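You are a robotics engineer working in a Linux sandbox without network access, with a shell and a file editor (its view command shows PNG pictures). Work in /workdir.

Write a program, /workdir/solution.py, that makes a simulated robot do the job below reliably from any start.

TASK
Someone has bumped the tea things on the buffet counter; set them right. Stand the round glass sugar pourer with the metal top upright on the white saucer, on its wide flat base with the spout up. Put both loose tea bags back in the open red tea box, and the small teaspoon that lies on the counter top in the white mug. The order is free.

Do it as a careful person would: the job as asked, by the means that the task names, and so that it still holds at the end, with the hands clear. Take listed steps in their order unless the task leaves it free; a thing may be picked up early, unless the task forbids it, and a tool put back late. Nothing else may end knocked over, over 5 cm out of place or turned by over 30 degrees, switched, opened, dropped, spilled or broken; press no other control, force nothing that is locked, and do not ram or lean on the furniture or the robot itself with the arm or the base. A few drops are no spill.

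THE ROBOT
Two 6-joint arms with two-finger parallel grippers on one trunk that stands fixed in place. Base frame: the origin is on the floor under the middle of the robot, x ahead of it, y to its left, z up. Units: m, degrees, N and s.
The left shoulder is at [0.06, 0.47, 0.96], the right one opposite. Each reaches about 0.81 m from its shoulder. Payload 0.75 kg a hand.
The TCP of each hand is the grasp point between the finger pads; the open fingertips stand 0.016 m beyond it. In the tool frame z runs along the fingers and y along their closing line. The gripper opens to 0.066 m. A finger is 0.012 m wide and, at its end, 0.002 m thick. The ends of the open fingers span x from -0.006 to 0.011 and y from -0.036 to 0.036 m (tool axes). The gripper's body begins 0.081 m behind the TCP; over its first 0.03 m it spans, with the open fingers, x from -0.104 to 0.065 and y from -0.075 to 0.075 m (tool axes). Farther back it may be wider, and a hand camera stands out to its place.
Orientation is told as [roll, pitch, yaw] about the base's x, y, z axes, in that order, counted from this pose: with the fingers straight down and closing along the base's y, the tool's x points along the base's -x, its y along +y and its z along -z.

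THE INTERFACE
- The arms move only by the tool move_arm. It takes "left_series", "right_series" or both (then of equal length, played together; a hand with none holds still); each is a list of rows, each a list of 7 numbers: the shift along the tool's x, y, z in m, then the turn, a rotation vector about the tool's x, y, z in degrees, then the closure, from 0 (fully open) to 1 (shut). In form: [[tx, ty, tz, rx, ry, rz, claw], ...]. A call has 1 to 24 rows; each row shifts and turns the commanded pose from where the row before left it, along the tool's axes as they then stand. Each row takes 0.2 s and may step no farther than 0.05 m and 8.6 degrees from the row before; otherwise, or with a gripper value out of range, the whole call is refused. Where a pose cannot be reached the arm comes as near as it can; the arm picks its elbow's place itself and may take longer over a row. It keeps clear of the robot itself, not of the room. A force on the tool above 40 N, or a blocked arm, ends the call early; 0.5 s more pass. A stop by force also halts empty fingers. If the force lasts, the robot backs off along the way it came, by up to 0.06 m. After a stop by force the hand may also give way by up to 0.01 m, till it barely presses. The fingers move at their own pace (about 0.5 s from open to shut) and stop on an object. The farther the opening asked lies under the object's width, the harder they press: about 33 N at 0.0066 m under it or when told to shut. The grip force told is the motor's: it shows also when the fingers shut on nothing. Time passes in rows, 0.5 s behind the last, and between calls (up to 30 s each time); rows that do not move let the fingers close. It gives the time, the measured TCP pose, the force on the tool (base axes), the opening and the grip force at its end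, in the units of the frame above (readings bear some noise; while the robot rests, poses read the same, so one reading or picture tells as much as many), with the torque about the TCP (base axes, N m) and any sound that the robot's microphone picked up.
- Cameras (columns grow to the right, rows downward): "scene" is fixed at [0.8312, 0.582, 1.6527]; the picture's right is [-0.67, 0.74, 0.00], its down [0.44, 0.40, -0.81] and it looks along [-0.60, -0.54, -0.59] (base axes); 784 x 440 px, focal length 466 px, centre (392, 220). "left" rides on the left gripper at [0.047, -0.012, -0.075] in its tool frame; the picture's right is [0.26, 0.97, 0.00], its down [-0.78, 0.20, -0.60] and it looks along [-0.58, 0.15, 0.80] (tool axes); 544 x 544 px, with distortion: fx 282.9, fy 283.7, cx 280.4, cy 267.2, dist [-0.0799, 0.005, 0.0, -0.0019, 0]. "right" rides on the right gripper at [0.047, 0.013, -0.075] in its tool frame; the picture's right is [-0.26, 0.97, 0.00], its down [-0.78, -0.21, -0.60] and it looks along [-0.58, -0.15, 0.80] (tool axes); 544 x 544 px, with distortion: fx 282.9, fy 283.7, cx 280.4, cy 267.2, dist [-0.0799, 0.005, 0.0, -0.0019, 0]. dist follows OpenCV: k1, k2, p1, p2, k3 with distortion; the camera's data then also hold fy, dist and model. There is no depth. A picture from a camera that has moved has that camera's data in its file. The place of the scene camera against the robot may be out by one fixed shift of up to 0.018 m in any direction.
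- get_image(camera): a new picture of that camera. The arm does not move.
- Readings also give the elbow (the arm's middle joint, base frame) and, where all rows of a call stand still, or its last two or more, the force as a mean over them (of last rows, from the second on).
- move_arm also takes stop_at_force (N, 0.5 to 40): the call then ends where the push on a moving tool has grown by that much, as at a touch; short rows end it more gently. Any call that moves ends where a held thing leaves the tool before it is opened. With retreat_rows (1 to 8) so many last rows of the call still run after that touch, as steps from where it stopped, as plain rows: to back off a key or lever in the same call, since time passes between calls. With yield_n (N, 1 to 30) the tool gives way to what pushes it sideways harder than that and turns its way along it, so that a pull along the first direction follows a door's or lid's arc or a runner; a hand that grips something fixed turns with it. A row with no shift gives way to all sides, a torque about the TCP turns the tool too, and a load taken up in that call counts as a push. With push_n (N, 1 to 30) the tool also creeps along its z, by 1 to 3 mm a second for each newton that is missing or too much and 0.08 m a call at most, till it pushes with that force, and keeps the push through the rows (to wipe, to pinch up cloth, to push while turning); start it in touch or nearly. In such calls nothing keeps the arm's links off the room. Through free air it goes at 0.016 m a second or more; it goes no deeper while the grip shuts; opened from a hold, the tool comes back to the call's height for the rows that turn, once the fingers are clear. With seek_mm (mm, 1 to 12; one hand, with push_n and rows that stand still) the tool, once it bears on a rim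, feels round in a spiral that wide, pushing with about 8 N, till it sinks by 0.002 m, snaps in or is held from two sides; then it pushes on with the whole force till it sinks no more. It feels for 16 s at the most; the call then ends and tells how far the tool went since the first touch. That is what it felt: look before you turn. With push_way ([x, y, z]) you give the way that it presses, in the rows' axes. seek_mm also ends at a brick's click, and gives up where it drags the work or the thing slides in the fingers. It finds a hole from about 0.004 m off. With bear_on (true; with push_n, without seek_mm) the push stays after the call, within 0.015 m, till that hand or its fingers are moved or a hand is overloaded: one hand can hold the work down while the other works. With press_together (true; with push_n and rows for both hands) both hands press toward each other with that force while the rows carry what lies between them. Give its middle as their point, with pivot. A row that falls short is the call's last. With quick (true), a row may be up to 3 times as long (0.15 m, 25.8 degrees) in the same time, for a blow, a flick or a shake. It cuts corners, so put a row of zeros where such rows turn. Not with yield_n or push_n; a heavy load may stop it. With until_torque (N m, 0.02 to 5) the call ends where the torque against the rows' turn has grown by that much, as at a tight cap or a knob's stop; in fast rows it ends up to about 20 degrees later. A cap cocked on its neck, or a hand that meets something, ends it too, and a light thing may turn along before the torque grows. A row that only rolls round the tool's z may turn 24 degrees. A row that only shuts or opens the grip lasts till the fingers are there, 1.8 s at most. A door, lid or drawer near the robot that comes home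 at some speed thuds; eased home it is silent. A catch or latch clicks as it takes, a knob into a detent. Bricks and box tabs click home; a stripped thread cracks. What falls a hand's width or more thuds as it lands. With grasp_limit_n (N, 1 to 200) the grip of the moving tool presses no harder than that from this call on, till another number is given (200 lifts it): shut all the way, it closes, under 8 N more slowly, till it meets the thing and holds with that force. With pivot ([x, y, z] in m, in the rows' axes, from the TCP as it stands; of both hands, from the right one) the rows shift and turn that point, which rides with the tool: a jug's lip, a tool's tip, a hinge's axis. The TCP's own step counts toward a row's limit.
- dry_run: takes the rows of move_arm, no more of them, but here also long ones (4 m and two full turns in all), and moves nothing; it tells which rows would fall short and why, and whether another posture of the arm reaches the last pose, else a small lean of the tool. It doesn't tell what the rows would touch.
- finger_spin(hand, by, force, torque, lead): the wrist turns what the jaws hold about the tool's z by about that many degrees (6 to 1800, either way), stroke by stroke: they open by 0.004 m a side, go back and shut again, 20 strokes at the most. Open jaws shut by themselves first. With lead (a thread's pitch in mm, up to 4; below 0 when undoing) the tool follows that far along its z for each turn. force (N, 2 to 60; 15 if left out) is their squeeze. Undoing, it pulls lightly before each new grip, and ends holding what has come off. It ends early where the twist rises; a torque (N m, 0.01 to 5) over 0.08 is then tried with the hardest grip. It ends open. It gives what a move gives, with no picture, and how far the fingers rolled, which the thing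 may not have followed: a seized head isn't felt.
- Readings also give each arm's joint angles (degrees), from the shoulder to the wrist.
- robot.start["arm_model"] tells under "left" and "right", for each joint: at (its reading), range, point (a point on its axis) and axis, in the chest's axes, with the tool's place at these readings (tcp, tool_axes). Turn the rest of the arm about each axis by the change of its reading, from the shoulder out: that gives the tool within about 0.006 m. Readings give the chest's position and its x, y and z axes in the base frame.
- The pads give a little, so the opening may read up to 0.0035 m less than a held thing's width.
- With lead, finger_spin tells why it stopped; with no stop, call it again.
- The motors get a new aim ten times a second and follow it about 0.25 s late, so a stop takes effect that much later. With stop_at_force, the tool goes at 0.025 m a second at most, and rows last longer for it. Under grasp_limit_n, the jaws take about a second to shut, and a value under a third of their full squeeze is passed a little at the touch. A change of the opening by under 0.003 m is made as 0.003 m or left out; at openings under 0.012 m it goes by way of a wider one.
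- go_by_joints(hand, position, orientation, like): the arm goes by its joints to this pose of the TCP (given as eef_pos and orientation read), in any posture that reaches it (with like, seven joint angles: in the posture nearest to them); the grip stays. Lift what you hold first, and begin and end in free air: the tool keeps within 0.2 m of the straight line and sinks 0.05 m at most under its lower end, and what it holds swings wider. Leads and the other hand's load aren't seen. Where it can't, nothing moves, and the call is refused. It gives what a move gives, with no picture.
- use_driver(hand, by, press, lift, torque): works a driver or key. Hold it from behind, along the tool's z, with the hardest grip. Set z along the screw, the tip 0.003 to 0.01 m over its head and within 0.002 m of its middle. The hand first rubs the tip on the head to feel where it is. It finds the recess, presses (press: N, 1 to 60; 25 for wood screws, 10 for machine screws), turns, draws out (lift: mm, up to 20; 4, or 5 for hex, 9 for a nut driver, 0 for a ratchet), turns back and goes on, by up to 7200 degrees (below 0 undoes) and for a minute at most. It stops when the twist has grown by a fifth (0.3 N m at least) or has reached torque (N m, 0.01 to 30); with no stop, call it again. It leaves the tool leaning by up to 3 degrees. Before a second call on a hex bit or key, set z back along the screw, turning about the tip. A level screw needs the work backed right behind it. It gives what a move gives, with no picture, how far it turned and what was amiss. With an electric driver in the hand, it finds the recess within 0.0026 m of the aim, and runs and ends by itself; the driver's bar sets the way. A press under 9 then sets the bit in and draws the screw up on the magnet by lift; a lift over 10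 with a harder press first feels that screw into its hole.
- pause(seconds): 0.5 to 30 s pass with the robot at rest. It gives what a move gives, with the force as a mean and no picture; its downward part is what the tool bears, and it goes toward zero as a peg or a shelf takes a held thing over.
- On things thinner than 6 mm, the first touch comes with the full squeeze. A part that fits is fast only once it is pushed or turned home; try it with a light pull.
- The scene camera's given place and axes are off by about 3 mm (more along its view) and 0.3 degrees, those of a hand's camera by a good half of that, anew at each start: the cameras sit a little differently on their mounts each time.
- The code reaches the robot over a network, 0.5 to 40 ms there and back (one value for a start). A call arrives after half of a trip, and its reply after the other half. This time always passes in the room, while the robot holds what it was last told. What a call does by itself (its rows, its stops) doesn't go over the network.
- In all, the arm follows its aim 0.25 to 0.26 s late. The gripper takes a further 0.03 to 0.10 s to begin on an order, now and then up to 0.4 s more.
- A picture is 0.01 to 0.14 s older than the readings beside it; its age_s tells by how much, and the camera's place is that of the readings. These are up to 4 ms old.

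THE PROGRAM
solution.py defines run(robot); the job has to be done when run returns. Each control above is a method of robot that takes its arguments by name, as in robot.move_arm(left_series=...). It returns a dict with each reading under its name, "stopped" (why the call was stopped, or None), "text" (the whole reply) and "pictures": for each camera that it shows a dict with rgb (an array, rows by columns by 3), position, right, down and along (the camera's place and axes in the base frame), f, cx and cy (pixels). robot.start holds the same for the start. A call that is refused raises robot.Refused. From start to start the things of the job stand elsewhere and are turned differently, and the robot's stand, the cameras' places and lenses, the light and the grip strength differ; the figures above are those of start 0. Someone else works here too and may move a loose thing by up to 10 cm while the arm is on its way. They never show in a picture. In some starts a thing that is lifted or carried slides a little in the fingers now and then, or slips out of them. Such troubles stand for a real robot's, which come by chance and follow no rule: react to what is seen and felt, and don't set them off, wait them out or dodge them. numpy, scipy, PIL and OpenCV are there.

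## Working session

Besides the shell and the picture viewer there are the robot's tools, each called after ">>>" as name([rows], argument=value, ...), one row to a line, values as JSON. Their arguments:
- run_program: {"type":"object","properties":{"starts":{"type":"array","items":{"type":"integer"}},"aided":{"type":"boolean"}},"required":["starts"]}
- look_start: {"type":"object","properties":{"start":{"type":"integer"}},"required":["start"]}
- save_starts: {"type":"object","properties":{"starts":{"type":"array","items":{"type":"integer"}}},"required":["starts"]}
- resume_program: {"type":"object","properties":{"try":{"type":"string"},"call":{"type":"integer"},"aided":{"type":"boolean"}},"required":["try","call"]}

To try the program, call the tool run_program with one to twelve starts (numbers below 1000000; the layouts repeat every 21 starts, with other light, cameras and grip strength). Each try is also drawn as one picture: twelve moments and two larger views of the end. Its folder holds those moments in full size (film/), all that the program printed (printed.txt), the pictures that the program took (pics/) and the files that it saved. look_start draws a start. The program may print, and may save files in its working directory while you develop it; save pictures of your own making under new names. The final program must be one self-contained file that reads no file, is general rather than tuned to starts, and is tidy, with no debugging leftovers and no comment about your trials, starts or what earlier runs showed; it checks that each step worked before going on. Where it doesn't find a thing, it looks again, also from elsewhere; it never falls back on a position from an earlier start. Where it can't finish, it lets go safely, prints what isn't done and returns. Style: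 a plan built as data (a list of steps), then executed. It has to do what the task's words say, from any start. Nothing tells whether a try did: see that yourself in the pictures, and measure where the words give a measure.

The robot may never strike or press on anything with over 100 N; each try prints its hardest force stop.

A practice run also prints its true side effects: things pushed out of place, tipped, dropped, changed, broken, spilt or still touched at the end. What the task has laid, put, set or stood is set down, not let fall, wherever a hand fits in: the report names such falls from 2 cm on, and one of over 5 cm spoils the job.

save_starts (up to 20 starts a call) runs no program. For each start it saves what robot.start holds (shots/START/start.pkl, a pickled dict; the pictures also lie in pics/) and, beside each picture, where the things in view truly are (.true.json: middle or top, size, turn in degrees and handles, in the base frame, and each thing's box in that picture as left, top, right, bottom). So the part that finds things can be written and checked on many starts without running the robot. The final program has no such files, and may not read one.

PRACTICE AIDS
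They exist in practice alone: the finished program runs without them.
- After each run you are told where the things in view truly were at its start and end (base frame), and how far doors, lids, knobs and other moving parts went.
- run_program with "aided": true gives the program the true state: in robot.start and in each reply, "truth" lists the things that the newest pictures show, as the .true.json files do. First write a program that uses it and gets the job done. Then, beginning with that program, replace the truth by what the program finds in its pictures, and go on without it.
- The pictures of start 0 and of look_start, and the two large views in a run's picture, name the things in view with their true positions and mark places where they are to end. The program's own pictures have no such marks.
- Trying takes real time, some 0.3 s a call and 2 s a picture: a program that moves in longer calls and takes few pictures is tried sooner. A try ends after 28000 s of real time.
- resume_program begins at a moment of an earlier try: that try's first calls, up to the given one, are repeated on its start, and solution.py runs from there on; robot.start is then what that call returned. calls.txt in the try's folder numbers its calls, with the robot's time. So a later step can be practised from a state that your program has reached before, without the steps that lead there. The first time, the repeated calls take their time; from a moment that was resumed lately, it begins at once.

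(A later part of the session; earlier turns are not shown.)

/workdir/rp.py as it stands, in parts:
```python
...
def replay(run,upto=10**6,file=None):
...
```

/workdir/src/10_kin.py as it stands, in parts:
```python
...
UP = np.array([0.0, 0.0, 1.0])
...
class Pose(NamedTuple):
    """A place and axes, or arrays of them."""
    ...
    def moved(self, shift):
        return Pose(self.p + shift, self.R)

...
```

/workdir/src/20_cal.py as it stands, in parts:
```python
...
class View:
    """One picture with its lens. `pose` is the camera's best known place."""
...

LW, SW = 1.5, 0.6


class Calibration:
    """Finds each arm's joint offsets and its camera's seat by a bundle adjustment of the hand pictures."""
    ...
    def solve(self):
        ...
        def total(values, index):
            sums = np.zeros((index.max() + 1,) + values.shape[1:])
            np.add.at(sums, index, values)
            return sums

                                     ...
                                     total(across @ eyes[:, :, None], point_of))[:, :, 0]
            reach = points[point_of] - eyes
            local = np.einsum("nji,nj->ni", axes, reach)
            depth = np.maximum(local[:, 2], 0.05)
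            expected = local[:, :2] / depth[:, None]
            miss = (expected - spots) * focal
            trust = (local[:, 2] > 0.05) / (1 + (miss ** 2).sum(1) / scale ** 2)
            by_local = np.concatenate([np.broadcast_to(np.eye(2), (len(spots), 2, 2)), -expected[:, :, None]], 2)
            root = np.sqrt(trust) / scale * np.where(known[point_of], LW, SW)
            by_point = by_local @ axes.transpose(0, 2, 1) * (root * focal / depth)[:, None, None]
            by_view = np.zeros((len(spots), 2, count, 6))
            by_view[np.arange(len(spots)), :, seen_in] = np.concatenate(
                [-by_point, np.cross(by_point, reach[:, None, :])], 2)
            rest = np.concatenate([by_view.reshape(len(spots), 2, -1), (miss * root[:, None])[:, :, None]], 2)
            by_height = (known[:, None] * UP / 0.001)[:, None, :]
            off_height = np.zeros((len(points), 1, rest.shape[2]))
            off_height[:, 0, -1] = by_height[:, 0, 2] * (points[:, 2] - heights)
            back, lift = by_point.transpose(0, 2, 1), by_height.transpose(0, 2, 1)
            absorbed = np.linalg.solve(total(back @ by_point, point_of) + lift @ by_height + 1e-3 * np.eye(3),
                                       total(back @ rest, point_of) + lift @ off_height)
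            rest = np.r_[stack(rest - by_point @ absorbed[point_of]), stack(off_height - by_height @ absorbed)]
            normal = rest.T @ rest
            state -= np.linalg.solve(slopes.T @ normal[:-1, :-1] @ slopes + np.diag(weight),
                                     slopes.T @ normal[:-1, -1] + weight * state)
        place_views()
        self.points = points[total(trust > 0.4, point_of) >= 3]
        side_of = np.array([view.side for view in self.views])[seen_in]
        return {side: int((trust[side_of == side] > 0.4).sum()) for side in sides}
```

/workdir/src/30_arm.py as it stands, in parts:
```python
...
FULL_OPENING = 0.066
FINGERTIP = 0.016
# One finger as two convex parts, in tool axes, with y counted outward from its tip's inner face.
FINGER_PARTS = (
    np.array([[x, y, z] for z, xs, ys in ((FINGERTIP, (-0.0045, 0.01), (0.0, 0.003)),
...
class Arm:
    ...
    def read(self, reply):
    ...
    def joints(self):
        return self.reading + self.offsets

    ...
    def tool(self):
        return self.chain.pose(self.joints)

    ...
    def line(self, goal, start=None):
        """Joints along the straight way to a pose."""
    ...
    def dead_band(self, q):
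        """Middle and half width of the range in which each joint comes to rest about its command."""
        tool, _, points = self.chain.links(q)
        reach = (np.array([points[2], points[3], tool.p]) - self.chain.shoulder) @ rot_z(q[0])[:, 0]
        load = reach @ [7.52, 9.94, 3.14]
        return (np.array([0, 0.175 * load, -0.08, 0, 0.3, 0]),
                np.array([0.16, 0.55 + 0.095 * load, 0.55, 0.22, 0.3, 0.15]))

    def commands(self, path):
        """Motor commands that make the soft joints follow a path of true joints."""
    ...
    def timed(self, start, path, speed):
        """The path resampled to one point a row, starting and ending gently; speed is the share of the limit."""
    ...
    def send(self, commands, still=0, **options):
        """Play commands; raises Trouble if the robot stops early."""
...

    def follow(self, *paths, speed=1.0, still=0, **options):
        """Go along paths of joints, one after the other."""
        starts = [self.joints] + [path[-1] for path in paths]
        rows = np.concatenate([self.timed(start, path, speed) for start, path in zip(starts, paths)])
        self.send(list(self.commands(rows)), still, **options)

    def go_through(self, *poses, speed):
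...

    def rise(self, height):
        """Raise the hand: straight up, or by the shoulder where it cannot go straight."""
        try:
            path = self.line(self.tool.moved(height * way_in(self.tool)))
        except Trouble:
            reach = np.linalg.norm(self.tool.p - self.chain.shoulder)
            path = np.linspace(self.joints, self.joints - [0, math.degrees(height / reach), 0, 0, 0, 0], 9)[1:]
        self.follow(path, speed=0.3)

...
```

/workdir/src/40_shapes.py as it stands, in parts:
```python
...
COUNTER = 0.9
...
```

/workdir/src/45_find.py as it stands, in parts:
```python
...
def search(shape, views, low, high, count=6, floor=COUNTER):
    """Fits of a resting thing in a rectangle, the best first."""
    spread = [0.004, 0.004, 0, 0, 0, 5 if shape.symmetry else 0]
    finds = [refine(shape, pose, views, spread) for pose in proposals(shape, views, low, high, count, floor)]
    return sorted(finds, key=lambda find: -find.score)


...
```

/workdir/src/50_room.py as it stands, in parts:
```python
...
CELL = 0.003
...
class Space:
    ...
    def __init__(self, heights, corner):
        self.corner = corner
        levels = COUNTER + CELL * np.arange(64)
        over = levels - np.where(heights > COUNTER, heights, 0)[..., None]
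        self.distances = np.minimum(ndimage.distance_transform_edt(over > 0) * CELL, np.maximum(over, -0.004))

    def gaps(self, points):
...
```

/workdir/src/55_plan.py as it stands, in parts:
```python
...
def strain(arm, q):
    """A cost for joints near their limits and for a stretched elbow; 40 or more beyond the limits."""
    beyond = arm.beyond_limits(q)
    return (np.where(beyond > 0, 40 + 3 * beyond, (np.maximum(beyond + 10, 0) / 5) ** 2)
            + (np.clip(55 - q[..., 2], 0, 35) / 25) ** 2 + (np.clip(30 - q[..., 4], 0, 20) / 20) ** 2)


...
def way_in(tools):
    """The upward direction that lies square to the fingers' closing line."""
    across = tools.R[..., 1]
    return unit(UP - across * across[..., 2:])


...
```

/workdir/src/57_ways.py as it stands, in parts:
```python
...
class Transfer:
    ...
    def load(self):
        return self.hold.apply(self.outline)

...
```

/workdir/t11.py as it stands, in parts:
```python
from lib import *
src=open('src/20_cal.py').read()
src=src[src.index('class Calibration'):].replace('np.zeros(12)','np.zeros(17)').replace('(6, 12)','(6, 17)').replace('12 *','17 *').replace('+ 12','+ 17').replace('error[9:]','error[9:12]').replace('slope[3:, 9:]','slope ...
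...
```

```bash
cd /workdir && cat src/60_job.py; cat dry.py mock.py rp.py
```

```text
# ---------------------------------------------------------------- the job

THINGS = (("saucer", SAUCER), ("mug", MUG), ("tea box", BOX), ("sugar pourer", POURER),
          ("first tea bag", BAG), ("second tea bag", BAG), ("teaspoon", SPOON))
# Places of the right hand for the survey, with its lean and roll; the left hand's are their mirror image.
SURVEY = (((0.42, -0.38, 1.15), 40, -150), ((0.50, -0.20, 1.15), 25, -150), ((0.38, -0.12, 1.15), 20, -70),
          ((0.32, -0.16, 1.15), 5, 30), ((0.25, -0.18, 1.16), 50, 130), ((0.40, 0.0, 1.18), 45, 150),
          ((0.50, -0.20, 1.15), 30, 150))
WORKSPACE = (0.2, -0.5), (0.78, 0.5)


class Step(NamedTuple):
    text: str
    thing: str
    target: str
    ways: tuple


PLAN = [
    Step("put the first tea bag in the tea box", "first tea bag", "tea box", (BagToBox, BagToBoxByItsEnds)),
    Step("put the second tea bag in the tea box", "second tea bag", "tea box", (BagToBox, BagToBoxByItsEnds)),
    Step("put the teaspoon in the mug", "teaspoon", "mug", (SpoonToMug,)),
    Step("stand the sugar pourer on the saucer", "sugar pourer", "saucer", (PourerToSaucer,)),
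]


class Job:
    def __init__(self, robot):
        self.arms = {side: Arm(robot, side) for side in ("left", "right")}
        self.calibration = Calibration({side: arm.chain for side, arm in self.arms.items()})
        self.things = {name: Thing(name, shape) for name, shape in THINGS}
        self.corner, self.clutter = None, np.zeros(GROUND.shape[:2])
        self.done = set()

    # ---- knowing where things are

    def look(self, arm, load=None):
        view = arm.look(load)
        view.pose = self.calibration.camera(view)[0]
        return view

    def placed(self, without=None):
        return [thing for thing in self.things.values() if thing.pose is not None and thing is not without]

    def heights(self, without=None):
        return np.max([self.clutter] + [thing.heights() for thing in self.placed(without)], 0)

    def space(self, without=None):
        return Space(self.heights(without), self.corner)

    def fits(self, thing, pose, views):
        """Whether a thing can be at a pose: in sight, on the counter, and not where something else is."""
        trial = Thing(thing.name, thing.shape, pose)
        covered = self.heights(thing)[trial.heights() > 0] > COUNTER
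        seen = np.any([view.sees(view.project(trial.outline())) for view in views], 0)
        return covered.mean() < 0.4 and seen.mean() > 0.75 and (self.corner is None or self.corner.local(pose.p)[:2].min() > 0)

    def find(self, thing, views, reach=None):
        """Look for a thing in some views, within reach of its last place or anywhere; tells whether it is there."""
        shape = thing.shape
        low, high = WORKSPACE if reach is None else (thing.pose.p[:2] - reach, thing.pose.p[:2] + reach)
        finds = search(shape, views, low, high, 10 if shape is SPOON else 5)
        finds = [find for find in finds if find.score > shape.enough and self.fits(thing, find.pose, views)]
        if thing.pose is not None:
            again = refine(shape, thing.pose, views, [0.004, 0.004, 0, 0, 0, 4 if shape.symmetry else 0], rounds=8)
            finds += [again._replace(score=again.score * 1.3)] * bool(again.score > shape.enough)
        best = max(finds, key=lambda find: find.score, default=None)
        note('  find',thing.name,np.array([f.score for f in finds]).round(2),None if best is None else (best.pose.p[:2].round(3),int(bearing(best.pose.R[:,2 if shape is POURER else 0]))),None if best is None or thing.pose is None else np.array(best.pose.gap(thing.pose)))  #dbg
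        if best is not None:
            thing.pose = best.pose
        return best is not None

    def look_round(self, variation):
        """Pictures of the whole counter from both hands."""
        views = []
        for arm, mirror in ((self.arms["left"], -1), (self.arms["right"], 1)):
            arm.synchronise()
            arm.set_opening(FULL_OPENING)
            for (x, y, z), lean, roll in SURVEY:
                place, roll = np.add((x, y, z), np.multiply(variation, (0.02, -0.04, 0.01))), roll * (1 - 0.15 * variation)
                goal = arm.chain.solve(arm.leaning(place * [1, mirror, 1], lean, roll * mirror))
                arm.follow(np.linspace(arm.joints, goal, 11)[1:], still=3)
                views.append(self.look(arm))
            arm.follow(np.linspace(arm.joints, arm.home + arm.offsets, 11)[1:])
        return views

    def calibrate(self, views):
        """Learn the arms' errors from the pictures: by their features first, then also by the things in them."""
        for view in views:
            self.calibration.add(view)
        self.calibration.solve()
        for _ in range(2):
            found = [thing for thing in self.things.values()
                     if thing.shape is not SPOON and self.find(thing, views, None if thing.pose is None else 0.01)]
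            marks = [landmark(thing.shape, thing.pose, views) for thing in found]
            self.calibration.landmarks = [mark for mark in marks if len(mark[1]) > 1]
            self.calibration.solve()
        for side, arm in self.arms.items():
            arm.offsets = self.calibration.joint_offsets(side)
            note(side,arm.offsets,self.calibration.errors[side][6:9]*1000)  #dbg

    def survey(self, variation):
        """Look over the counter, and find the things and the free space."""
        views = self.look_round(variation)
        if not self.calibration.views:
            self.calibrate(views)
        self.clutter = np.zeros(GROUND.shape[:2])
        loose = [thing for thing in self.things.values() if thing.name not in self.done]
        for thing in loose:
            if thing.shape is not SPOON and not self.find(thing, views):
                thing.pose = None
        mug, spoon = self.things["mug"], self.things["teaspoon"]
        if mug.pose is not None:
            mug.pose = with_ear(mug.pose, views)
        self.corner = counter_corner(views, self.placed())
        self.clutter = clutter_heights(views, self.placed(), self.corner)
        if spoon in loose and not self.find(spoon, views):
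            spoon.pose = None

    def look_at(self, arm, space, points, near, load=None, **options):
        goal = viewpoint(arm, space, points, near, load, **options)
        arm.follow(*route(arm, space, goal, load), still=3, speed=1 if load is None else 0.6)
        return self.look(arm, load)

    def locate(self, arm, space, thing, near, load=None, **options):
        """Have a fresh look at a thing, and at its surroundings if it isn't there; tells whether it has stayed."""
        before, views = thing.pose, []
        views.append(self.look_at(arm, space, thing.outline(), near, load, **options))
        for shift in ring(0.07, 0.0, 3):
            if self.find(thing, views, 0.12):
                return thing.pose.gap(before)[0] < 0.008
            points = before.p + shift + ring(0.07, thing.shape.level, 16)
            views.append(self.look_at(arm, space, points, near.moved(shift + 0.04 * UP), load, **options))
        raise Trouble(f"the {thing.name} is not where it was")

    # ---- one step

    def choose(self, step):
        """The cheapest transfer for a step."""
        thing, target = self.things[step.thing], self.things[step.target]
        for missing in (thing, target):
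            if missing.pose is None:
                raise Trouble(f"the {missing.name} is not to be seen")
        space, transfers = self.space(thing), []
        arms = sorted(self.arms.values(), key=lambda arm: np.linalg.norm(thing.pose.p + target.pose.p - 2 * arm.chain.shoulder))
        for arm, way in itertools.product(arms, step.ways):
            transfers.append(way(arm, thing, target).plan(space))
            note(' plan',arm.side,way.__name__,round(transfers[-1].cost,1),np.array(transfers[-1].grip).round(3),transfers[-1].release.round(3))  #dbg
            if transfers[-1].cost < 6:
                break
        best = min(transfers, key=lambda transfer: transfer.cost)
        if best.cost > HOPELESS:
            raise Trouble(f"no hand gets at the {thing.name}")
        return best

    def take(self, transfer):
        """Grip and lift a thing; tells whether it was still there to be taken as planned."""
        arm, thing, space = transfer.arm, transfer.thing, self.space(transfer.thing)
        grasp, opening, _ = transfer.grips(*transfer.grip)
        way = way_in(grasp)
        arm.set_opening(FULL_OPENING)
        if not self.locate(arm, space, thing, grasp.moved(0.06 * way)):
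            return False
        arm.set_opening(opening)
        above = transfer.grips(*transfer.grip)[0].moved(transfer.hover * way)
        arm.follow(*route(arm, space, arm.chain.solve(above)), speed=0.7, still=2)
        arm.settle(above, 0.003)
        again = refine(thing.shape, thing.pose, [self.look(arm)], [0.002, 0.002, 0, 0, 0, 1 if thing.shape.symmetry else 0])
        note('  hover',again.score,np.array(again.pose.gap(thing.pose)))  #dbg
        grasp = transfer.grips(*transfer.grip)[0]
        near = grasp.moved(0.012 * way)
        arm.go_through(near, speed=0.25)
        arm.settle(near)
        arm.go_through(grasp.moved(transfer.clearance * way), speed=0.12)
        note('  down',((arm.tool.p-grasp.p)*1000).round(1),arm.force)  #dbg
        arm.shut(transfer.force)
        note('  shut',arm.opening,arm.reply[arm.side+'_finger_force'],((arm.tool.p-grasp.p)*1000).round(1))  #dbg
        transfer.hold = arm.tool.inverse() @ thing.pose
        if not transfer.holding():
            raise Trouble(f"the fingers missed the {thing.name}")
        transfer.lift(space)
        self.look(arm); spy('lifted',transfer)  #dbg
        return True

    def lower(self, transfer, space, release, height):
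        """Carry the thing over a pose, lower it there, let go and rise."""
        arm, above = transfer.arm, release.moved(height * UP)
        arm.follow(*route(arm, space, arm.chain.solve(above), transfer.load()), speed=0.5, still=2)
        arm.settle(above, 0.002)
        self.look(arm); spy('above',transfer)  #dbg
        transfer.prepare()
        arm.go_through(release.moved(-transfer.sink * UP), speed=0.2)
        note('  set',((arm.tool.p-release.p)*1000).round(1),arm.opening,arm.force)  #dbg
        self.look(arm); spy('set',transfer)  #dbg
        if not transfer.holding():
            raise Trouble(f"the {transfer.thing.name} has slipped out")
        transfer.hold = None
        arm.set_opening(transfer.let_go, still=4)
        arm.rise(0.06)

    def deliver(self, transfer):
        arm, target = transfer.arm, transfer.target
        for _ in range(3):
            space = self.space(transfer.thing)
            cost = transfer.plan_release(space)
            note('  release',round(cost,1),transfer.release.round(3))  #dbg
            if cost > REGRIP:
                raise Trouble(f"the {transfer.thing.name} needs another grip")
            above = transfer.releases(transfer.hold, *transfer.release)[0].moved(transfer.entry * UP)
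            if self.locate(arm, space, target, above, transfer.load(), freedom=transfer.freedom):
                return self.lower(transfer, space, transfer.releases(transfer.hold, *transfer.release)[0], transfer.entry)
        raise Trouble(f"the {target.name} does not stay in its place")

    def check(self, transfer):
        arm, thing = transfer.arm, transfer.thing
        thing.pose = None
        if thing.shape is POURER:
            thing.shape, thing.pose = UPRIGHT_POURER, UPRIGHT_POURER.rest.moved(transfer.target.pose.p + UP * SAUCER_WELL)
        if thing.shape is SPOON:
            thing.pose = Pose(transfer.target.pose.p + UP * 0.078, rot_y(90))
        arm.set_opening(FULL_OPENING)
        self.look_at(arm, self.space(), transfer.sights(), arm.tool, slope=transfer.slope)
        spy('after',transfer)  #dbg

    def back_off(self, transfer):
        """Put down what the hand holds, let go and get clear."""
        arm = transfer.arm
        if transfer.holding() and transfer.rest is not None:
            with contextlib.suppress(Trouble):
                arm.rise(0.02)
                space = self.space(transfer.thing)
                self.lower(transfer, space, transfer.free_place(space), 0.03)
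        with contextlib.suppress(Trouble):
            arm.set_opening(max(transfer.let_go, arm.opening), still=3)
            arm.rise(max(0.02, 1.07 - arm.tool.p[2]))

    def perform(self, step):
        for _ in range(3):
            transfer = self.choose(step)
            self.park(but=transfer.arm)
            try:
                if self.take(transfer):
                    self.deliver(transfer)
                    self.check(transfer)
                    self.done.add(step.thing)
                    return
            except Trouble as trouble:
                note('TROUBLE',trouble,len(transfer.arm.robot.log))  #dbg
                self.back_off(transfer)
                raise
        raise Trouble(f"the {step.thing} does not stay in its place")

    def park(self, but=None):
        for arm in self.arms.values():
            if arm is not but and np.abs(arm.reading - arm.home).max() > 10:
                arm.follow(*route(arm, self.space(), arm.home + arm.offsets))


def run(robot):
    job = Job(robot)
    for attempt in range(4):
        job.survey(attempt % 2)
        try:
            for step in PLAN:
                if step.thing not in job.done:
                    note(step.text,len(robot.log))  #dbg
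                    job.perform(step)
            break
        except Trouble as trouble:
            print(trouble)
        finally:
            job.park()
    job.look_round(0)  #dbg
"""dry.py N..: survey replayed from the recordings of start N, then the whole job kinematically with perception bypassed."""
import sys,runpy,pickle,os,glob,mock,numpy as np,time
for n in sys.argv[1:]:
    S=runpy.run_path('/workdir/solution.py'); S=S['run'].__globals__; J=S['Job']; osv=J.survey
    import u7
    V,DD,th,C,h=u7.setup(int(n)+100 if int(n)<100 else int(n))
    def survey(s,v):
        if s.corner is not None:
            for t in s.things.values():
                if hasattr(t,'next'): t.pose=t.next
            return
        bags=iter(('first tea bag','second tea bag'))
        for t in th: s.things[next(bags) if t.name=='tea bag' else t.name].pose=S['Pose'](*t.pose)
        s.corner,s.clutter=S['Pose'](*C),h
        for k,a in s.arms.items(): a.offsets=np.degrees(DD['errors'][k][:6]); a.synchronise()
    J.survey=survey; J.find=lambda s,*a,**k:True; J.look_round=lambda s,v:[]
    fp=S['Transfer'].free_place
    def free(s,sp): P=fp(s,sp); s.thing.next=P@s.hold; S['note']('  free place',s.thing.next.p-s.thing.pose.p); return P
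    S['Transfer'].free_place=free
    S['Transfer'].holding=lambda s:s.hold is not None; S['spy']=lambda *a:None
    for c in ('BagToBox','SpoonToMug','PourerToSaucer'): S[c].worked=lambda s,*a:True
    osh=S['Arm'].shut
    def shut(s,f): osh(s,f); s.opening=.054 if f in(6,20) else .005; s.claw=1-s.opening/.066
    S['Arm'].shut=shut
    log=pickle.load(open('/workdir/runs/019_start31/log.pkl','rb')); d=f'/tmp/mock{n}'; os.makedirs(d,exist_ok=True); os.chdir(d); t0=time.time()
    try: S['run'](mock.Mock(S,log,0,True))
    finally:
        os.chdir('/workdir'); keep=os.environ.get('G','plan|release|swing|TROUBLE|route|viewpoint|free|escape').split('|')
        print(f'== {n} {time.time()-t0:.0f}s\n'+'\n'.join(l for l in open(d+'/notes.txt').read().split('\n') if any(k in l for k in keep)),flush=True)
"""mock.py RUN [upto]: replays a recorded run through solution.py (first `upto` calls), then goes on kinematically."""
import sys,pickle,copy,os,runpy,numpy as np
from scipy.spatial.transform import Rotation
class Stop(BaseException): pass
class Mock:
    class Refused(Exception): pass
    def __init__(s,S,log,upto,kinematic=True):
        s.S=S; s.log=log; s.start=log[0][2]; s.i=0; s.upto=min(upto,len(log)-1); s.last=s.start; s.kinematic=kinematic; s.cmd={}
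        s.ch={h:S['Chain']([0.06,y,0.96]) for h,y in (('left',.47),('right',-.47))}
    def pose(s,h,r=None):
        r=r or s.last; return s.S['Pose'](np.array(r[h+'_eef_pos']),Rotation.from_euler('xyz',r[h+'_orientation'],degrees=True).as_matrix()@s.S['DOWNWARD'])
    def put(s,h,P):
        r=dict(s.last); q=s.ch[h].solve(P); r['stopped']=None; r['text']=''; s.cmd[h]=P
        if q[2]<0: print('MOCK unreachable'); return r
        A=s.S['Arm'].__new__(s.S['Arm']); A.chain=s.ch[h]; m,w=A.dead_band(q); sg=np.array([1,1,1,1,1,1] if s.start['arm_model'][h]['axis'][0][2]>0 else [-1,1,1,-1,1,-1]); q=np.clip(np.delete(r[h+'_joint angles'],2)*sg,q+m-w,q+m+w); P=s.ch[h].pose(q)
        r[h+'_eef_pos']=P.p; r[h+'_orientation']=Rotation.from_matrix(P.R@s.S['DOWNWARD']).as_euler('xyz',degrees=True); r[h+'_joint angles']=list(np.insert(q*sg,2,0)); s.last=r; return r
    def __getattr__(s,n):
        def f(**k):
            if s.i<s.upto and s.log[s.i+1][0]==n:
                s.i+=1; r=s.log[s.i][2]
                if 'left_eef_pos' in r: s.last=r
                return r
            if s.upto: print('MOCK replay ends at',s.i,n); s.upto=0
            if not s.kinematic: raise Stop()
            if n=='get_image':
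                h=k['camera']; p=dict(s.start['pictures'][h])
                if h!='scene':
                    V=s.S['View'](p).pose; V=s.pose(h)@s.pose(h,s.start).inverse()@V
                    p.update(position=V.p,right=V.R[:,0],down=V.R[:,1],along=V.R[:,2])
                return dict(pictures={h:p},text='',truth=s.start.get('truth'))
            if n=='go_by_joints': return s.put(k['hand'],s.S['Pose'](np.array(k['position']),Rotation.from_euler('xyz',k['orientation'],degrees=True).as_matrix()@s.S['DOWNWARD']))
            r=s.last
            for h in('left','right'):
                if h+'_series' in k:
                    P=s.cmd.get(h) or s.pose(h); assert 0<len(k[h+'_series'])<=24
                    for w in k[h+'_series']:
                        assert np.linalg.norm(w[:3])<=.05 and np.linalg.norm(w[3:6])<=8.6 and 0<=w[6]<=1,w
                        P=P@s.S['Pose'](np.array(w[:3]),s.S['turn'](np.radians(w[3:6]))); r=s.put(h,P)
                    r[h+'_gripper_width']=0.066*(1-w[6])
            return r
        return f
def replay(run,upto=10**6,kinematic=True,file='/workdir/solution.py'):
    S=runpy.run_path(file); S=S['run'].__globals__
    log=pickle.load(open(f'/workdir/runs/{run}/log.pkl','rb')); os.makedirs('/tmp/mock',exist_ok=True); os.chdir('/tmp/mock')
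    try: S['run'](Mock(S,log,upto,kinematic))
    except Stop: pass
    finally: os.chdir('/workdir')
    return S
if __name__=='__main__':
    try: replay(sys.argv[1],int(sys.argv[2]) if len(sys.argv)>2 else 10**6,len(sys.argv)<4)
    finally: print(open('/tmp/mock/notes.txt').read()[-3000:])
"""replay helper: S,job=replay(run); job.seen = [(view,tool,opening,call)]"""
import sys,pickle,numpy as np,mock,runpy,os,cv2
np.set_printoptions(precision=4,suppress=True,linewidth=200)
def replay(run,upto=10**6,file=None):
    S=runpy.run_path(file or (f'/workdir/runs/{run}/solution.py' if os.path.exists(f'/workdir/runs/{run}/solution.py') else '/workdir/solution.py')); S=S['run'].__globals__
    jobs=[]; J=S['Job']; oi=J.__init__
    def init(s,r): jobs.append(s); s.seen=[]; s.robot=r; oi(s,r)
    J.__init__=init; ol=J.look
    def look(s,a,*x,**k): v=ol(s,a,*x,**k); s.seen.append((v,a.tool,a.opening,len(s.robot.log)-1)); return v
    J.look=look
    log=pickle.load(open(f'/workdir/runs/{run}/log.pkl','rb')); os.makedirs('/tmp/mock',exist_ok=True); os.chdir('/tmp/mock')
    try: S['run'](mock.Mock(S,log,upto,False))
    except mock.Stop: pass
    finally: os.chdir('/workdir')
    return S,jobs[0],log
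def overlay(v,shape,pose,col=(0,255,0),im=None):
    im=v.rgb.copy() if im is None else im
    for e in shape.edges(pose.local(v.pose.p)):
        cv2.polylines(im,[v.project(pose.apply(e.line)).round().astype(np.int32)],False,col,1)
    return im
def sheet(ims,cols,scale=1):
    ims=[cv2.resize(i,None,fx=scale,fy=scale,interpolation=cv2.INTER_AREA) for i in ims]; ims+=[ims[0]*0]*(-len(ims)%cols)
    cv2.imwrite('/workdir/pics/m.png',np.vstack([np.hstack(ims[k:k+cols]) for k in range(0,len(ims),cols)])[...,::-1])
```

```bash
cd /workdir && grep -H "after" runs/020_*/notes.txt | cut -c1-150; ls runs/020_start23/pics | head -80 | tr '\n' ' '; cat mont.py; cat runs/020_start23/notes.txt | sed -n '/^put the/,$p' | grep -v TEXT | cut -c1-170
```

```text
runs/020_start21/notes.txt:   after off target [ 6. -2.  8.] tilt None call 59
runs/020_start21/notes.txt:   after off target [ 6. -2.  8.] tilt None call 85
runs/020_start23/notes.txt:   after off target [ -2. -11.   8.] tilt None call 64
runs/020_start23/notes.txt:   after off target [ -3. -10.   8.] tilt None call 92
runs/020_start23/notes.txt:   after off target [11.  7. 70.] tilt 66 call 125
runs/020_start23/notes.txt:   after off target [-9.  2. 74.] tilt 0 call 159
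runs/020_start24/notes.txt:   after off target [15. -3. 25.] tilt None call 59
runs/020_start24/notes.txt:   after off target [-8.  4. 25.] tilt None call 86
runs/020_start24/notes.txt:   after off target [12. 25. 72.] tilt 72 call 115
runs/020_start24/notes.txt:  STOPPED call 128 stopped in row 9 (right hand): the force on the tool passed its limit at 40 N (the readings are from aft
runs/020_start24/notes.txt:  TEXT 128 ['stops so far: 1, the hardest at 40 N', 'stopped in row 9 (right hand): the force on the tool passed its limit 
runs/020_start24/notes.txt:TROUBLE the right arm stopped: stopped in row 9 (right hand): the force on the tool passed its limit at 40 N (the readings 
runs/020_start24/notes.txt:  STOPPED call 130 stopped in row 7 (right hand): the force on the tool passed its limit at 40 N (the readings are from aft
runs/020_start24/notes.txt:  TEXT 130 ['stops so far: 2, the hardest at 40 N', 'stopped in row 7 (right hand): the force on the tool passed its limit 
runs/020_start24/notes.txt:  STOPPED call 131 stopped in row 1 (right hand): the force on the tool passed its limit at 40 N (the readings are from aft
runs/020_start24/notes.txt:  TEXT 131 ['stops so far: 3, the hardest at 40 N', 'stopped in row 1 (right hand): the force on the tool passed its limit 
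runs/020_start29/notes.txt:   after off target [24. -4.  9.] tilt None call 63
runs/020_start29/notes.txt:   after off target [22. -1.  9.] tilt None call 94
runs/020_start29/notes.txt:   after off target [ 1. 21. 71.] tilt 67 call 118
runs/020_start29/notes.txt:   after off target [ 4.  2. 74.] tilt 0 call 153
runs/020_start30/notes.txt:   after off target [ 35. -10.  13.] tilt None call 65
runs/020_start30/notes.txt:   after off target [30. -9. 13.] tilt None call 140
runs/020_start30/notes.txt:   after off target [  6. -19.  68.] tilt 63 call 223
runs/020_start30/notes.txt:  STOPPED call 241 stopped in row 17 (right hand): the force on the tool passed its limit at 40 N (the readings are from af
runs/020_start30/notes.txt:  TEXT 241 ['stops so far: 1, the hardest at 40 N', 'stopped in row 17 (right hand): the force on the tool passed its limit
runs/020_start30/notes.txt:TROUBLE the right arm stopped: stopped in row 17 (right hand): the force on the tool passed its limit at 40 N (the readings
000_left.json 000_left.png 000_right.json 000_right.png 000_scene.json 000_scene.png 005_left.json 005_left.png 007_left.json 007_left.png 010_left.json 010_left.png 012_left.json 012_left.png 015_left.json 015_left.png 017_left.json 017_left.png 020_left.json 020_left.png 027_right.json 027_right.png 029_right.json 029_right.png 032_right.json 032_right.png 034_right.json 034_right.png 037_right.json 037_right.png 039_right.json 039_right.png 042_right.json 042_right.png 048_left.json 048_left.png 053_left.json 053_left.png 065_left.json 065_left.png 071_left.json 071_left.png 074_left.json 074_left.png 076_left.json 076_left.png 081_left.json 081_left.png 085_left.json 085_left.png 089_left.json 089_left.png 099_left.json 099_left.png 104_left.json 104_left.png 107_left.json 107_left.png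 110_left.json 110_left.png 114_left.json 114_left.png 119_right.json 119_right.png 123_right.json 123_right.png 133_right.json 133_right.png 138_right.json 138_right.png 145_right.json 145_right.png 147_right.json 147_right.png 151_right.json 151_right.png 154_right.json 154_right.png 157_right.json 157_right.png import sys,cv2,numpy as np
out=sys.argv[1]; cols=int(sys.argv[2]); sc=float(sys.argv[3])
ims=[]
for f in sys.argv[4:]:
    im=cv2.imread(f); im=cv2.resize(im,None,fx=sc,fy=sc,interpolation=cv2.INTER_AREA if sc<1 else cv2.INTER_CUBIC)
    cv2.putText(im,'/'.join(f.split('/')[-3::2]),(4,14),0,0.45,(0,255,255),1); ims.append(im)
h=max(i.shape[0] for i in ims); w=max(i.shape[1] for i in ims)
rows=(len(ims)+cols-1)//cols
M=np.zeros((rows*h,cols*w,3),np.uint8)
for k,i in enumerate(ims): M[k//cols*h:k//cols*h+i.shape[0],k%cols*w:k%cols*w+i.shape[1]]=i
cv2.imwrite(out,M)
put the first tea bag in the tea box 35
 plan left BagToBox 6.0 [ -0.016 -34.924   0.108   0.066 180.   ] [-0.01  -0.005  0.005 75.29  81.918  8.818]
  find first tea bag [0.54 0.3  0.71] (array([0.499, 0.079]), 2) [0.0007 0.4443]
  hover 0.5429 [0.0003 0.1796]
  down [-0.2  1.2 -0.4] [-3.6  6.4  5.5]
  shut 0.002 15.2 [-1.9 -2.2 -0.5]
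  escape [ 0.    -0.     0.002] 0.5246 0.5246
   lifted true-expected [ -2. -13.   7.] tilt None op 0.002
  release 4.2 [-0.    -0.007  0.005 80.942 83.595  7.319]
  find tea box [0.42 0.56] (array([0.634, 0.1  ]), 101) [0.0021 0.4068]
   above true-expected [-11.  -1.  -1.] tilt None op 0.002
  set [0.  1.  0.5] 0.002 [ 22.2 -18.9   1.7]
   set true-expected [-11.  -1.  -2.] tilt None op 0.002
  viewpoint 7.6373 [  0.0048  -0.0143   0.004  -11.3138   4.0592  14.1115]
   after off target [ -2. -11.   8.] tilt None call 64
put the second tea bag in the tea box 65
 plan left BagToBox 5.3 [ 0.016 22.224  0.05   0.066  0.   ] [  0.013  -0.008   0.008 -94.621 -74.925  -2.738]
  find second tea bag [0.56 0.56 0.73] (array([0.348, 0.253]), 168) [0.0004 0.0207]
  hover 0.5351 [0.0002 0.1172]
  down [-1.2  0.7  0.3] [-0.6 -0.3  6.6]
  shut 0.002 15.1 [-1.5  0.2 -0. ]
  escape [-0.    -0.     0.002] 0.0471 0.0471
   lifted true-expected [ 0. -4. 10.] tilt None op 0.0016
  release 4.4 [  0.011  -0.008   0.007 -95.791 -75.784  -3.156]
  find tea box [0.36 0.47] (array([0.635, 0.098]), 101) [0.0023 0.7288]
   above true-expected [-13. -11.   2.] tilt None op 0.0016
  set [ 0.5  0.3 -1.7] 0.0016 [ 1.4 -1.3  4.7]
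   set true-expected [-13. -11.   1.] tilt None op 0.0016
  viewpoint 7.7933 [  0.0066  -0.0081   0.0017 -16.1137   8.9165  17.0586]
   after off target [ -3. -10.   8.] tilt None call 92
put the teaspoon in the mug 93
 plan right SpoonToMug 1.9 [ -0.048 -19.951  -0.298   0.03  180.   ] [   0.008   -0.013    0.004 -102.103  -15.151    3.851]
  find teaspoon [0.5  0.3  0.3  0.23 0.2  0.66] (array([ 0.463, -0.187]), 6) [0.001  0.4039]
  hover 0.3494 [0.0013 0.0847]
  down [-1.  -0.3  0.3] [ 0.1  0.8 15.3]
  shut 0.008 29.9 [-1.7  2.4  0.3]
  escape [-0.     0.     0.002] 0.1623 0.1623
   lifted true-expected [-4. -3.  8.] tilt 2 op 0.008
  release 1.5 [  -0.007   -0.016    0.004 -139.613  -14.453   -0.968]
  find mug [0.49 0.64] (array([ 0.507, -0.285]), 152) [0.0007 0.    ]
   above true-expected [ -9. -11.   1.] tilt 76 op 0.008
  set [-0.4  0.8 -4.4] 0.008 [ 2.7 -0.5  7.7]
   set true-expected [ -9. -11.   2.] tilt 75 op 0.008
   after off target [11.  7. 70.] tilt 66 call 125
stand the sugar pourer on the saucer 126
 plan right PourerToSaucer 5.3 [  0.046  -1.727 -24.591   0.009 -44.283   0.   ] [121.832 -59.354]
  find sugar pourer [0.5  0.25 0.65] (array([ 0.582, -0.137]), 94) [0.0013 0.3009]
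  hover 0.4074 [0.0003 1.0648]
  down [-1.2  1.7 -4.1] [-23.1 -20.6  -4.1]
  shut 0.0536 6.1 [-1.   1.8 -4.3]
  swing 2.1266 [  0.0183  -0.0268   0.0134 -59.0353]
   lifted true-expected [-6. -3. -5.] tilt 7 op 0.0532
  release 1.0 [119.599 -56.036]
  viewpoint 12.2916 [ -0.0604  -0.1099   0.0001 -18.0804   2.6402  -2.6256]
  find saucer [0.59] (array([ 0.425, -0.064]), 0) [0.0005 0.    ]
   above true-expected [-5. -3. -5.] tilt 5 op 0.0532
  set [-2.8  3.2  3.3] 0.0532 [6.5 4.7 7.9]
   set true-expected [-5. -5. -5.] tilt 3 op 0.0532
   after off target [-9.  2. 74.] tilt 0 call 159
```

```bash
cd /workdir && cat > w1.py <<'E'
import pickle,glob,re,numpy as np,cv2,sys
ims=[]
for d in sorted(glob.glob('runs/020_*')):
    try: log=pickle.load(open(d+'/log.pkl','rb'))
    except Exception as e: print(d,e); continue
    for l in open(d+'/notes.txt'):
        m=re.search(r'after off.*call (\d+)',l)
        if m:
            n,k,r=log[int(m[1])]; im=list(r['pictures'].values())[0]['rgb'].copy()
            cv2.putText(im,d[-2:]+':'+m[1],(4,24),0,0.8,(255,255,0),2); ims.append(cv2.resize(im,None,fx=.6,fy=.6,interpolation=cv2.INTER_AREA))
cols=5; ims+=[ims[0]*0]*(-len(ims)%cols)
cv2.imwrite('pics/m.png',np.vstack([np.hstack(ims[k:k+cols]) for k in range(0,len(ims),cols)])[...,::-1])
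E
python3 w1.py
```

```text
runs/020_start22 [Errno 2] No such file or directory: 'runs/020_start22/log.pkl'
```

View /workdir/pics/m.png

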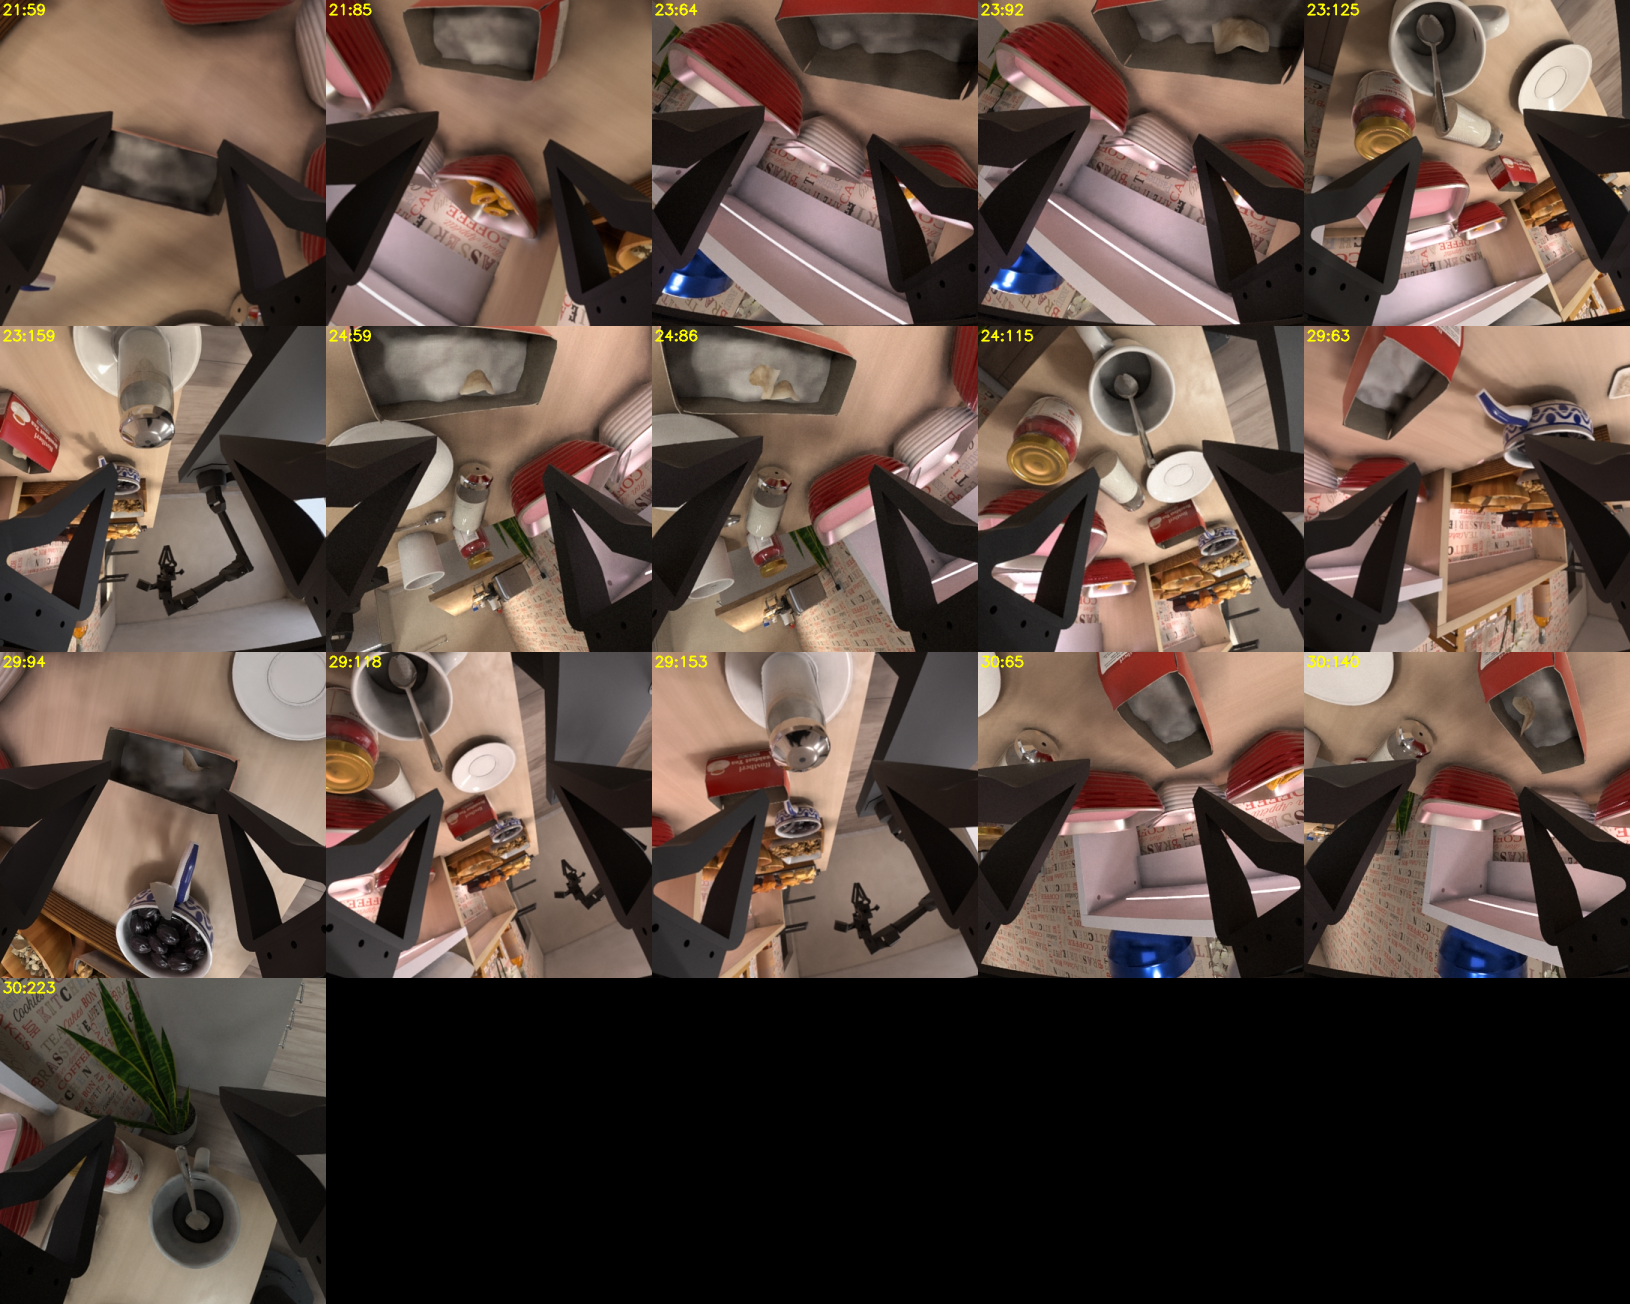

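```bash
cd /workdir && cp -r src src_old2
python3 - <<'E'
import re
def sub(f,a,b,n=1):
    s=open(f).read(); assert s.count(a)>=1,(f,a); open(f,'w').write(s.replace(a,b) if n==0 else s.replace(a,b,n))
f='src/20_cal.py'
sub(f,"LW, SW = 1.5, 0.6\n\n\n","")
sub(f,"np.where(known[point_of], LW, SW)","np.where(known[point_of], 1.5, 0.6)")
sub(f,"        self.points = points[total(trust > 0.4, point_of) >= 3]\n","")
f='src/30_arm.py'
sub(f,"""        return (np.array([0, 0.175 * load, -0.08, 0, 0.3, 0]),
                np.array([0.16, 0.55 + 0.095 * load, 0.55, 0.22, 0.3, 0.15]))""",
"""        return (np.array([0, 0.14 + 0.15 * load, 0.5, 0, 0, 0]),
                np.array([0.14, 0.45 + 0.09 * load, 0.42, 0.11, 0.2, 0.18]))""")
sub(f,'''    def follow(self, *paths, speed=1.0, still=0, **options):
        """Go along paths of joints, one after the other."""
        starts = [self.joints] + [path[-1] for path in paths]
        rows = np.concatenate([self.timed(start, path, speed) for start, path in zip(starts, paths)])
        self.send(list(self.commands(rows)), still, **options)
''','''    def follow(self, *paths, speed=1.0, still=0):
        """Go along paths of joints. With a stretched elbow mere friction can stop the arm; it then goes on."""
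        starts = [self.joints] + [path[-1] for path in paths]
        rows = np.concatenate([self.timed(start, path, speed) for start, path in zip(starts, paths)])
        for may_go_on in (True, True, False):
            try:
                return self.send(list(self.commands(rows)), still)
            except Trouble:
                if not (may_go_on and self.reading[2] < STRETCHED and "force" in self.reply["stopped"]):
                    raise
                rows = rows[np.abs(rows - self.joints).max(1).argmin():]
''')
sub(f,'''    def rise(self, height):
        """Raise the hand: straight up, or by the shoulder where it cannot go straight."""
        try:
            path = self.line(self.tool.moved(height * way_in(self.tool)))
''','''    def rise(self, height, way=UP):
        """Raise the hand: along a straight line, or by the shoulder where it cannot go straight."""
        try:
            path = self.line(self.tool.moved(height * way))
''')
sub(f,"FINGERTIP = 0.016\n","FINGERTIP = 0.016\nSTRETCHED = 56      # the elbow's angle below which the joints' friction reads as a large force\n")
f='src/50_room.py'
sub(f,'''        levels = COUNTER + CELL * np.arange(64)
        over = levels - np.where(heights > COUNTER, heights, 0)[..., None]
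        self.distances = np.minimum(ndimage.distance_transform_edt(over > 0) * CELL, np.maximum(over, -0.004))
''','''        over = np.float32(COUNTER + CELL * np.arange(64))[:, None, None] - np.float32(heights * (heights > COUNTER))
        flat = np.array([cv2.distanceTransform(np.uint8(level > 0), cv2.DIST_L2, cv2.DIST_MASK_PRECISE)
                         for level in over]).clip(0, 100) ** 2
        squares = flat.copy()
        for k in range(1, 24):
            squares[k:] = np.minimum(squares[k:], flat[:-k] + k * k)
        self.distances = np.moveaxis(np.minimum(np.sqrt(squares) * CELL, np.maximum(over, -0.004)), 0, -1).copy()
''')
f='src/55_plan.py'
sub(f,"(np.clip(55 - q[..., 2], 0, 35) / 25) ** 2","(np.clip(STRETCHED - q[..., 2], 0, 32) / 7) ** 2")
E
cat lib.py u7.py | head -70; cat par.sh
```

```text
import glob,pickle,json,sys,time
for _f in sorted(glob.glob('/workdir/src/*.py')): exec(compile(open(_f).read(),_f,'exec'))
np.set_printoptions(precision=4,suppress=True,linewidth=160)
CH={'left':Chain([0.06,0.47,0.96]),'right':Chain([0.06,-0.47,0.96])}
def load(n):
    DD=pickle.load(open(f'/workdir/data/{n}.pkl','rb')); V=[]
    for d in DD["views"]:
        v=View.__new__(View); v.__dict__.update(d); v.pose=Pose(*d['pose']); v.mount=Pose(*d['mount']); v.cache={}; V.append(v)
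    T={}
    for t in DD["truth"]: T.setdefault(t['name'],[]).append(t)
    return V,T,DD
def sheet(ims,cols,name='pics/m.png'):
    h=max(i.shape[0] for i in ims); w=max(i.shape[1] for i in ims); M=np.zeros((-(-len(ims)//cols)*h,cols*w,3),np.uint8)
    for k,i in enumerate(ims):
        if i.ndim==2: i=np.repeat(i[...,None],3,2)
        M[k//cols*h:k//cols*h+i.shape[0],k%cols*w:k%cols*w+i.shape[1]]=np.clip(i,0,255)
    cv2.imwrite('/workdir/'+name,M[...,::-1])
def centre_of(name,t):
    c=np.array(t['centre'])
    return c+rot_z(t['yaw'])@[-0.019,0,0] if name=='mug' else c
def draw(v,shape,pose,im=None,col=(0,255,0),zoom=1):
    im=v.rgb.copy() if im is None else im
    for e in shape.edges(pose.local(v.pose.p)):
        for p in v.project(pose.apply(elements(e.line,0.005)[0])): cv2.circle(im,tuple(np.round((p+.5)*zoom-.5).astype(int).tolist()),0 if zoom<2 else 1,col,-1)
    return im
def note(*a): pass
from u5 import *
import os
class A(Arm):
    def __init__(s,side,DD): s.side=side; s.chain=CH[side]; s.offsets=np.degrees(DD['errors'][side][:6])
def setup(n):
    V,T,DD,th=things_of(n); f=f'/tmp/clut{n}.pkl'
    if not os.path.exists(f):
        C=counter_corner(V,th); pickle.dump((tuple(C),clutter_heights(V,th,C)),open(f,'wb'))
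    C,h=pickle.load(open(f,'rb')); return V,DD,th,Pose(*C),h
if __name__=='__main__':
  kinds=os.environ.get('K','bsp')
  for n in map(int,sys.argv[1:]):
    V,DD,th,C,h=setup(n); by=lambda k:[t for t in th if t.name==k]; left=list(th)
    for K,cls,t,g,sides in [('b',BagToBoxByItsEnds if 'e' in kinds else BagToBox,b,by('tea box')[0],['left']) for b in by('tea bag')]+[('s',SpoonToMug,by('teaspoon')[0],by('mug')[0],['right']),('p',PourerToSaucer,by('sugar pourer')[0],by('saucer')[0],['right','left'])]:
        left.remove(t)
        if K not in kinds: continue
        t0=time.time(); sp=Space(np.max([h]+[o.heights() for o in left],0),C); t1=time.time(); tr=cls(t,g)
        for side in sides:
            a=A(side,DD); c,x,y=tr.plan(a,sp); G,op,gc=tr.grips(*x); hold=G.inverse()@t.pose; Rl,hold,rc=tr.releases(hold,*y)
            g1=hand_gaps(sp,G,op).min(); g2=hand_gaps(sp,Rl,tr.width+tr.let_go,hold.apply(tr.outline) if tr.inside else None).min()
            f=lambda v:' '.join('%.0f'%(k*1000 if abs(k)<.07 else k) for k in v)
            print(n,K,side[0],'c%.1f'%c,'gap %.0f %.0f'%(g1*1e3,g2*1e3),'x',f(x),'y',f(y),'el %.0f %.0f'%(a.chain.solve(G)[2],a.chain.solve(Rl)[2]),'%.0fs'%(time.time()-t1),flush=True)
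#!/bin/bash
# par.sh script.py offset : runs on all 21 layouts in two processes
export OMP_NUM_THREADS=1 OPENBLAS_NUM_THREADS=1; o=${2:-0}
python $1 $(seq $((21+o)) $((31+o))) > /tmp/o1.txt 2>&1 & python $1 $(seq $((32+o)) $((41+o))) > /tmp/o2.txt 2>&1; wait; cat /tmp/o1.txt /tmp/o2.txt
```

```bash
cd /workdir && cat > keep.py <<'E'
"""keep.py RUN..: replay and store the close views with calibrated poses -> data/RUN.pkl"""
import sys,pickle,rp,numpy as np
for run in sys.argv[1:]:
    S,job,log=rp.replay(run); out=[]
    for v,tool,op,call in job.seen:
        d={k:x for k,x in v.__dict__.items() if k!='cache'}; d['pose']=tuple(v.pose); d['mount']=tuple(v.mount)
        out.append(dict(view=d,tool=tuple(tool),opening=op,call=call,truth=log[call][2].get('truth')))
    pickle.dump(dict(seen=out,things={n:None if t.pose is None else tuple(t.pose) for n,t in job.things.items()},corner=tuple(job.corner),clutter=job.clutter),open(f'data/{run}.pkl','wb'))
E
cat >> lib.py <<'E'
def kept(run):
    D=pickle.load(open(f'/workdir/data/{run}.pkl','rb')); V={}
    for s in D['seen']:
        v=View.__new__(View); d=s['view']; v.__dict__.update(d); v.pose=Pose(*d['pose']); v.mount=Pose(*d['mount']); v.cache={}; v.tool=Pose(*s['tool']); v.truth=s['truth']; v.opening=s['opening']; V[s['call']]=v
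    return V,{n:None if p is None else Pose(*p) for n,p in D['things'].items()},D
E
export OMP_NUM_THREADS=1 OPENBLAS_NUM_THREADS=1
sed -i 's#/tmp/mock'"'"'#/tmp/mock%d'"'"'%os.getpid()#g' rp.py; (python3 keep.py 020_start23 020_start24 > /tmp/k1 2>&1 &  python3 keep.py 020_start29 020_start30 >/tmp/k2 2>&1; wait); tail -3 /tmp/k1 /tmp/k2; ls -la data/020*
```

```text
-rw-r--r-- 1 agent agent  67169696 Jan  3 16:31 data/020_start23.pkl
-rw-r--r-- 1 agent agent 111084857 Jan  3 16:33 data/020_start24.pkl
-rw-r--r-- 1 agent agent  67169851 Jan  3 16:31 data/020_start29.pkl
-rw-r--r-- 1 agent agent 121768781 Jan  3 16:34 data/020_start30.pkltail: option used in invalid context -- 3
```

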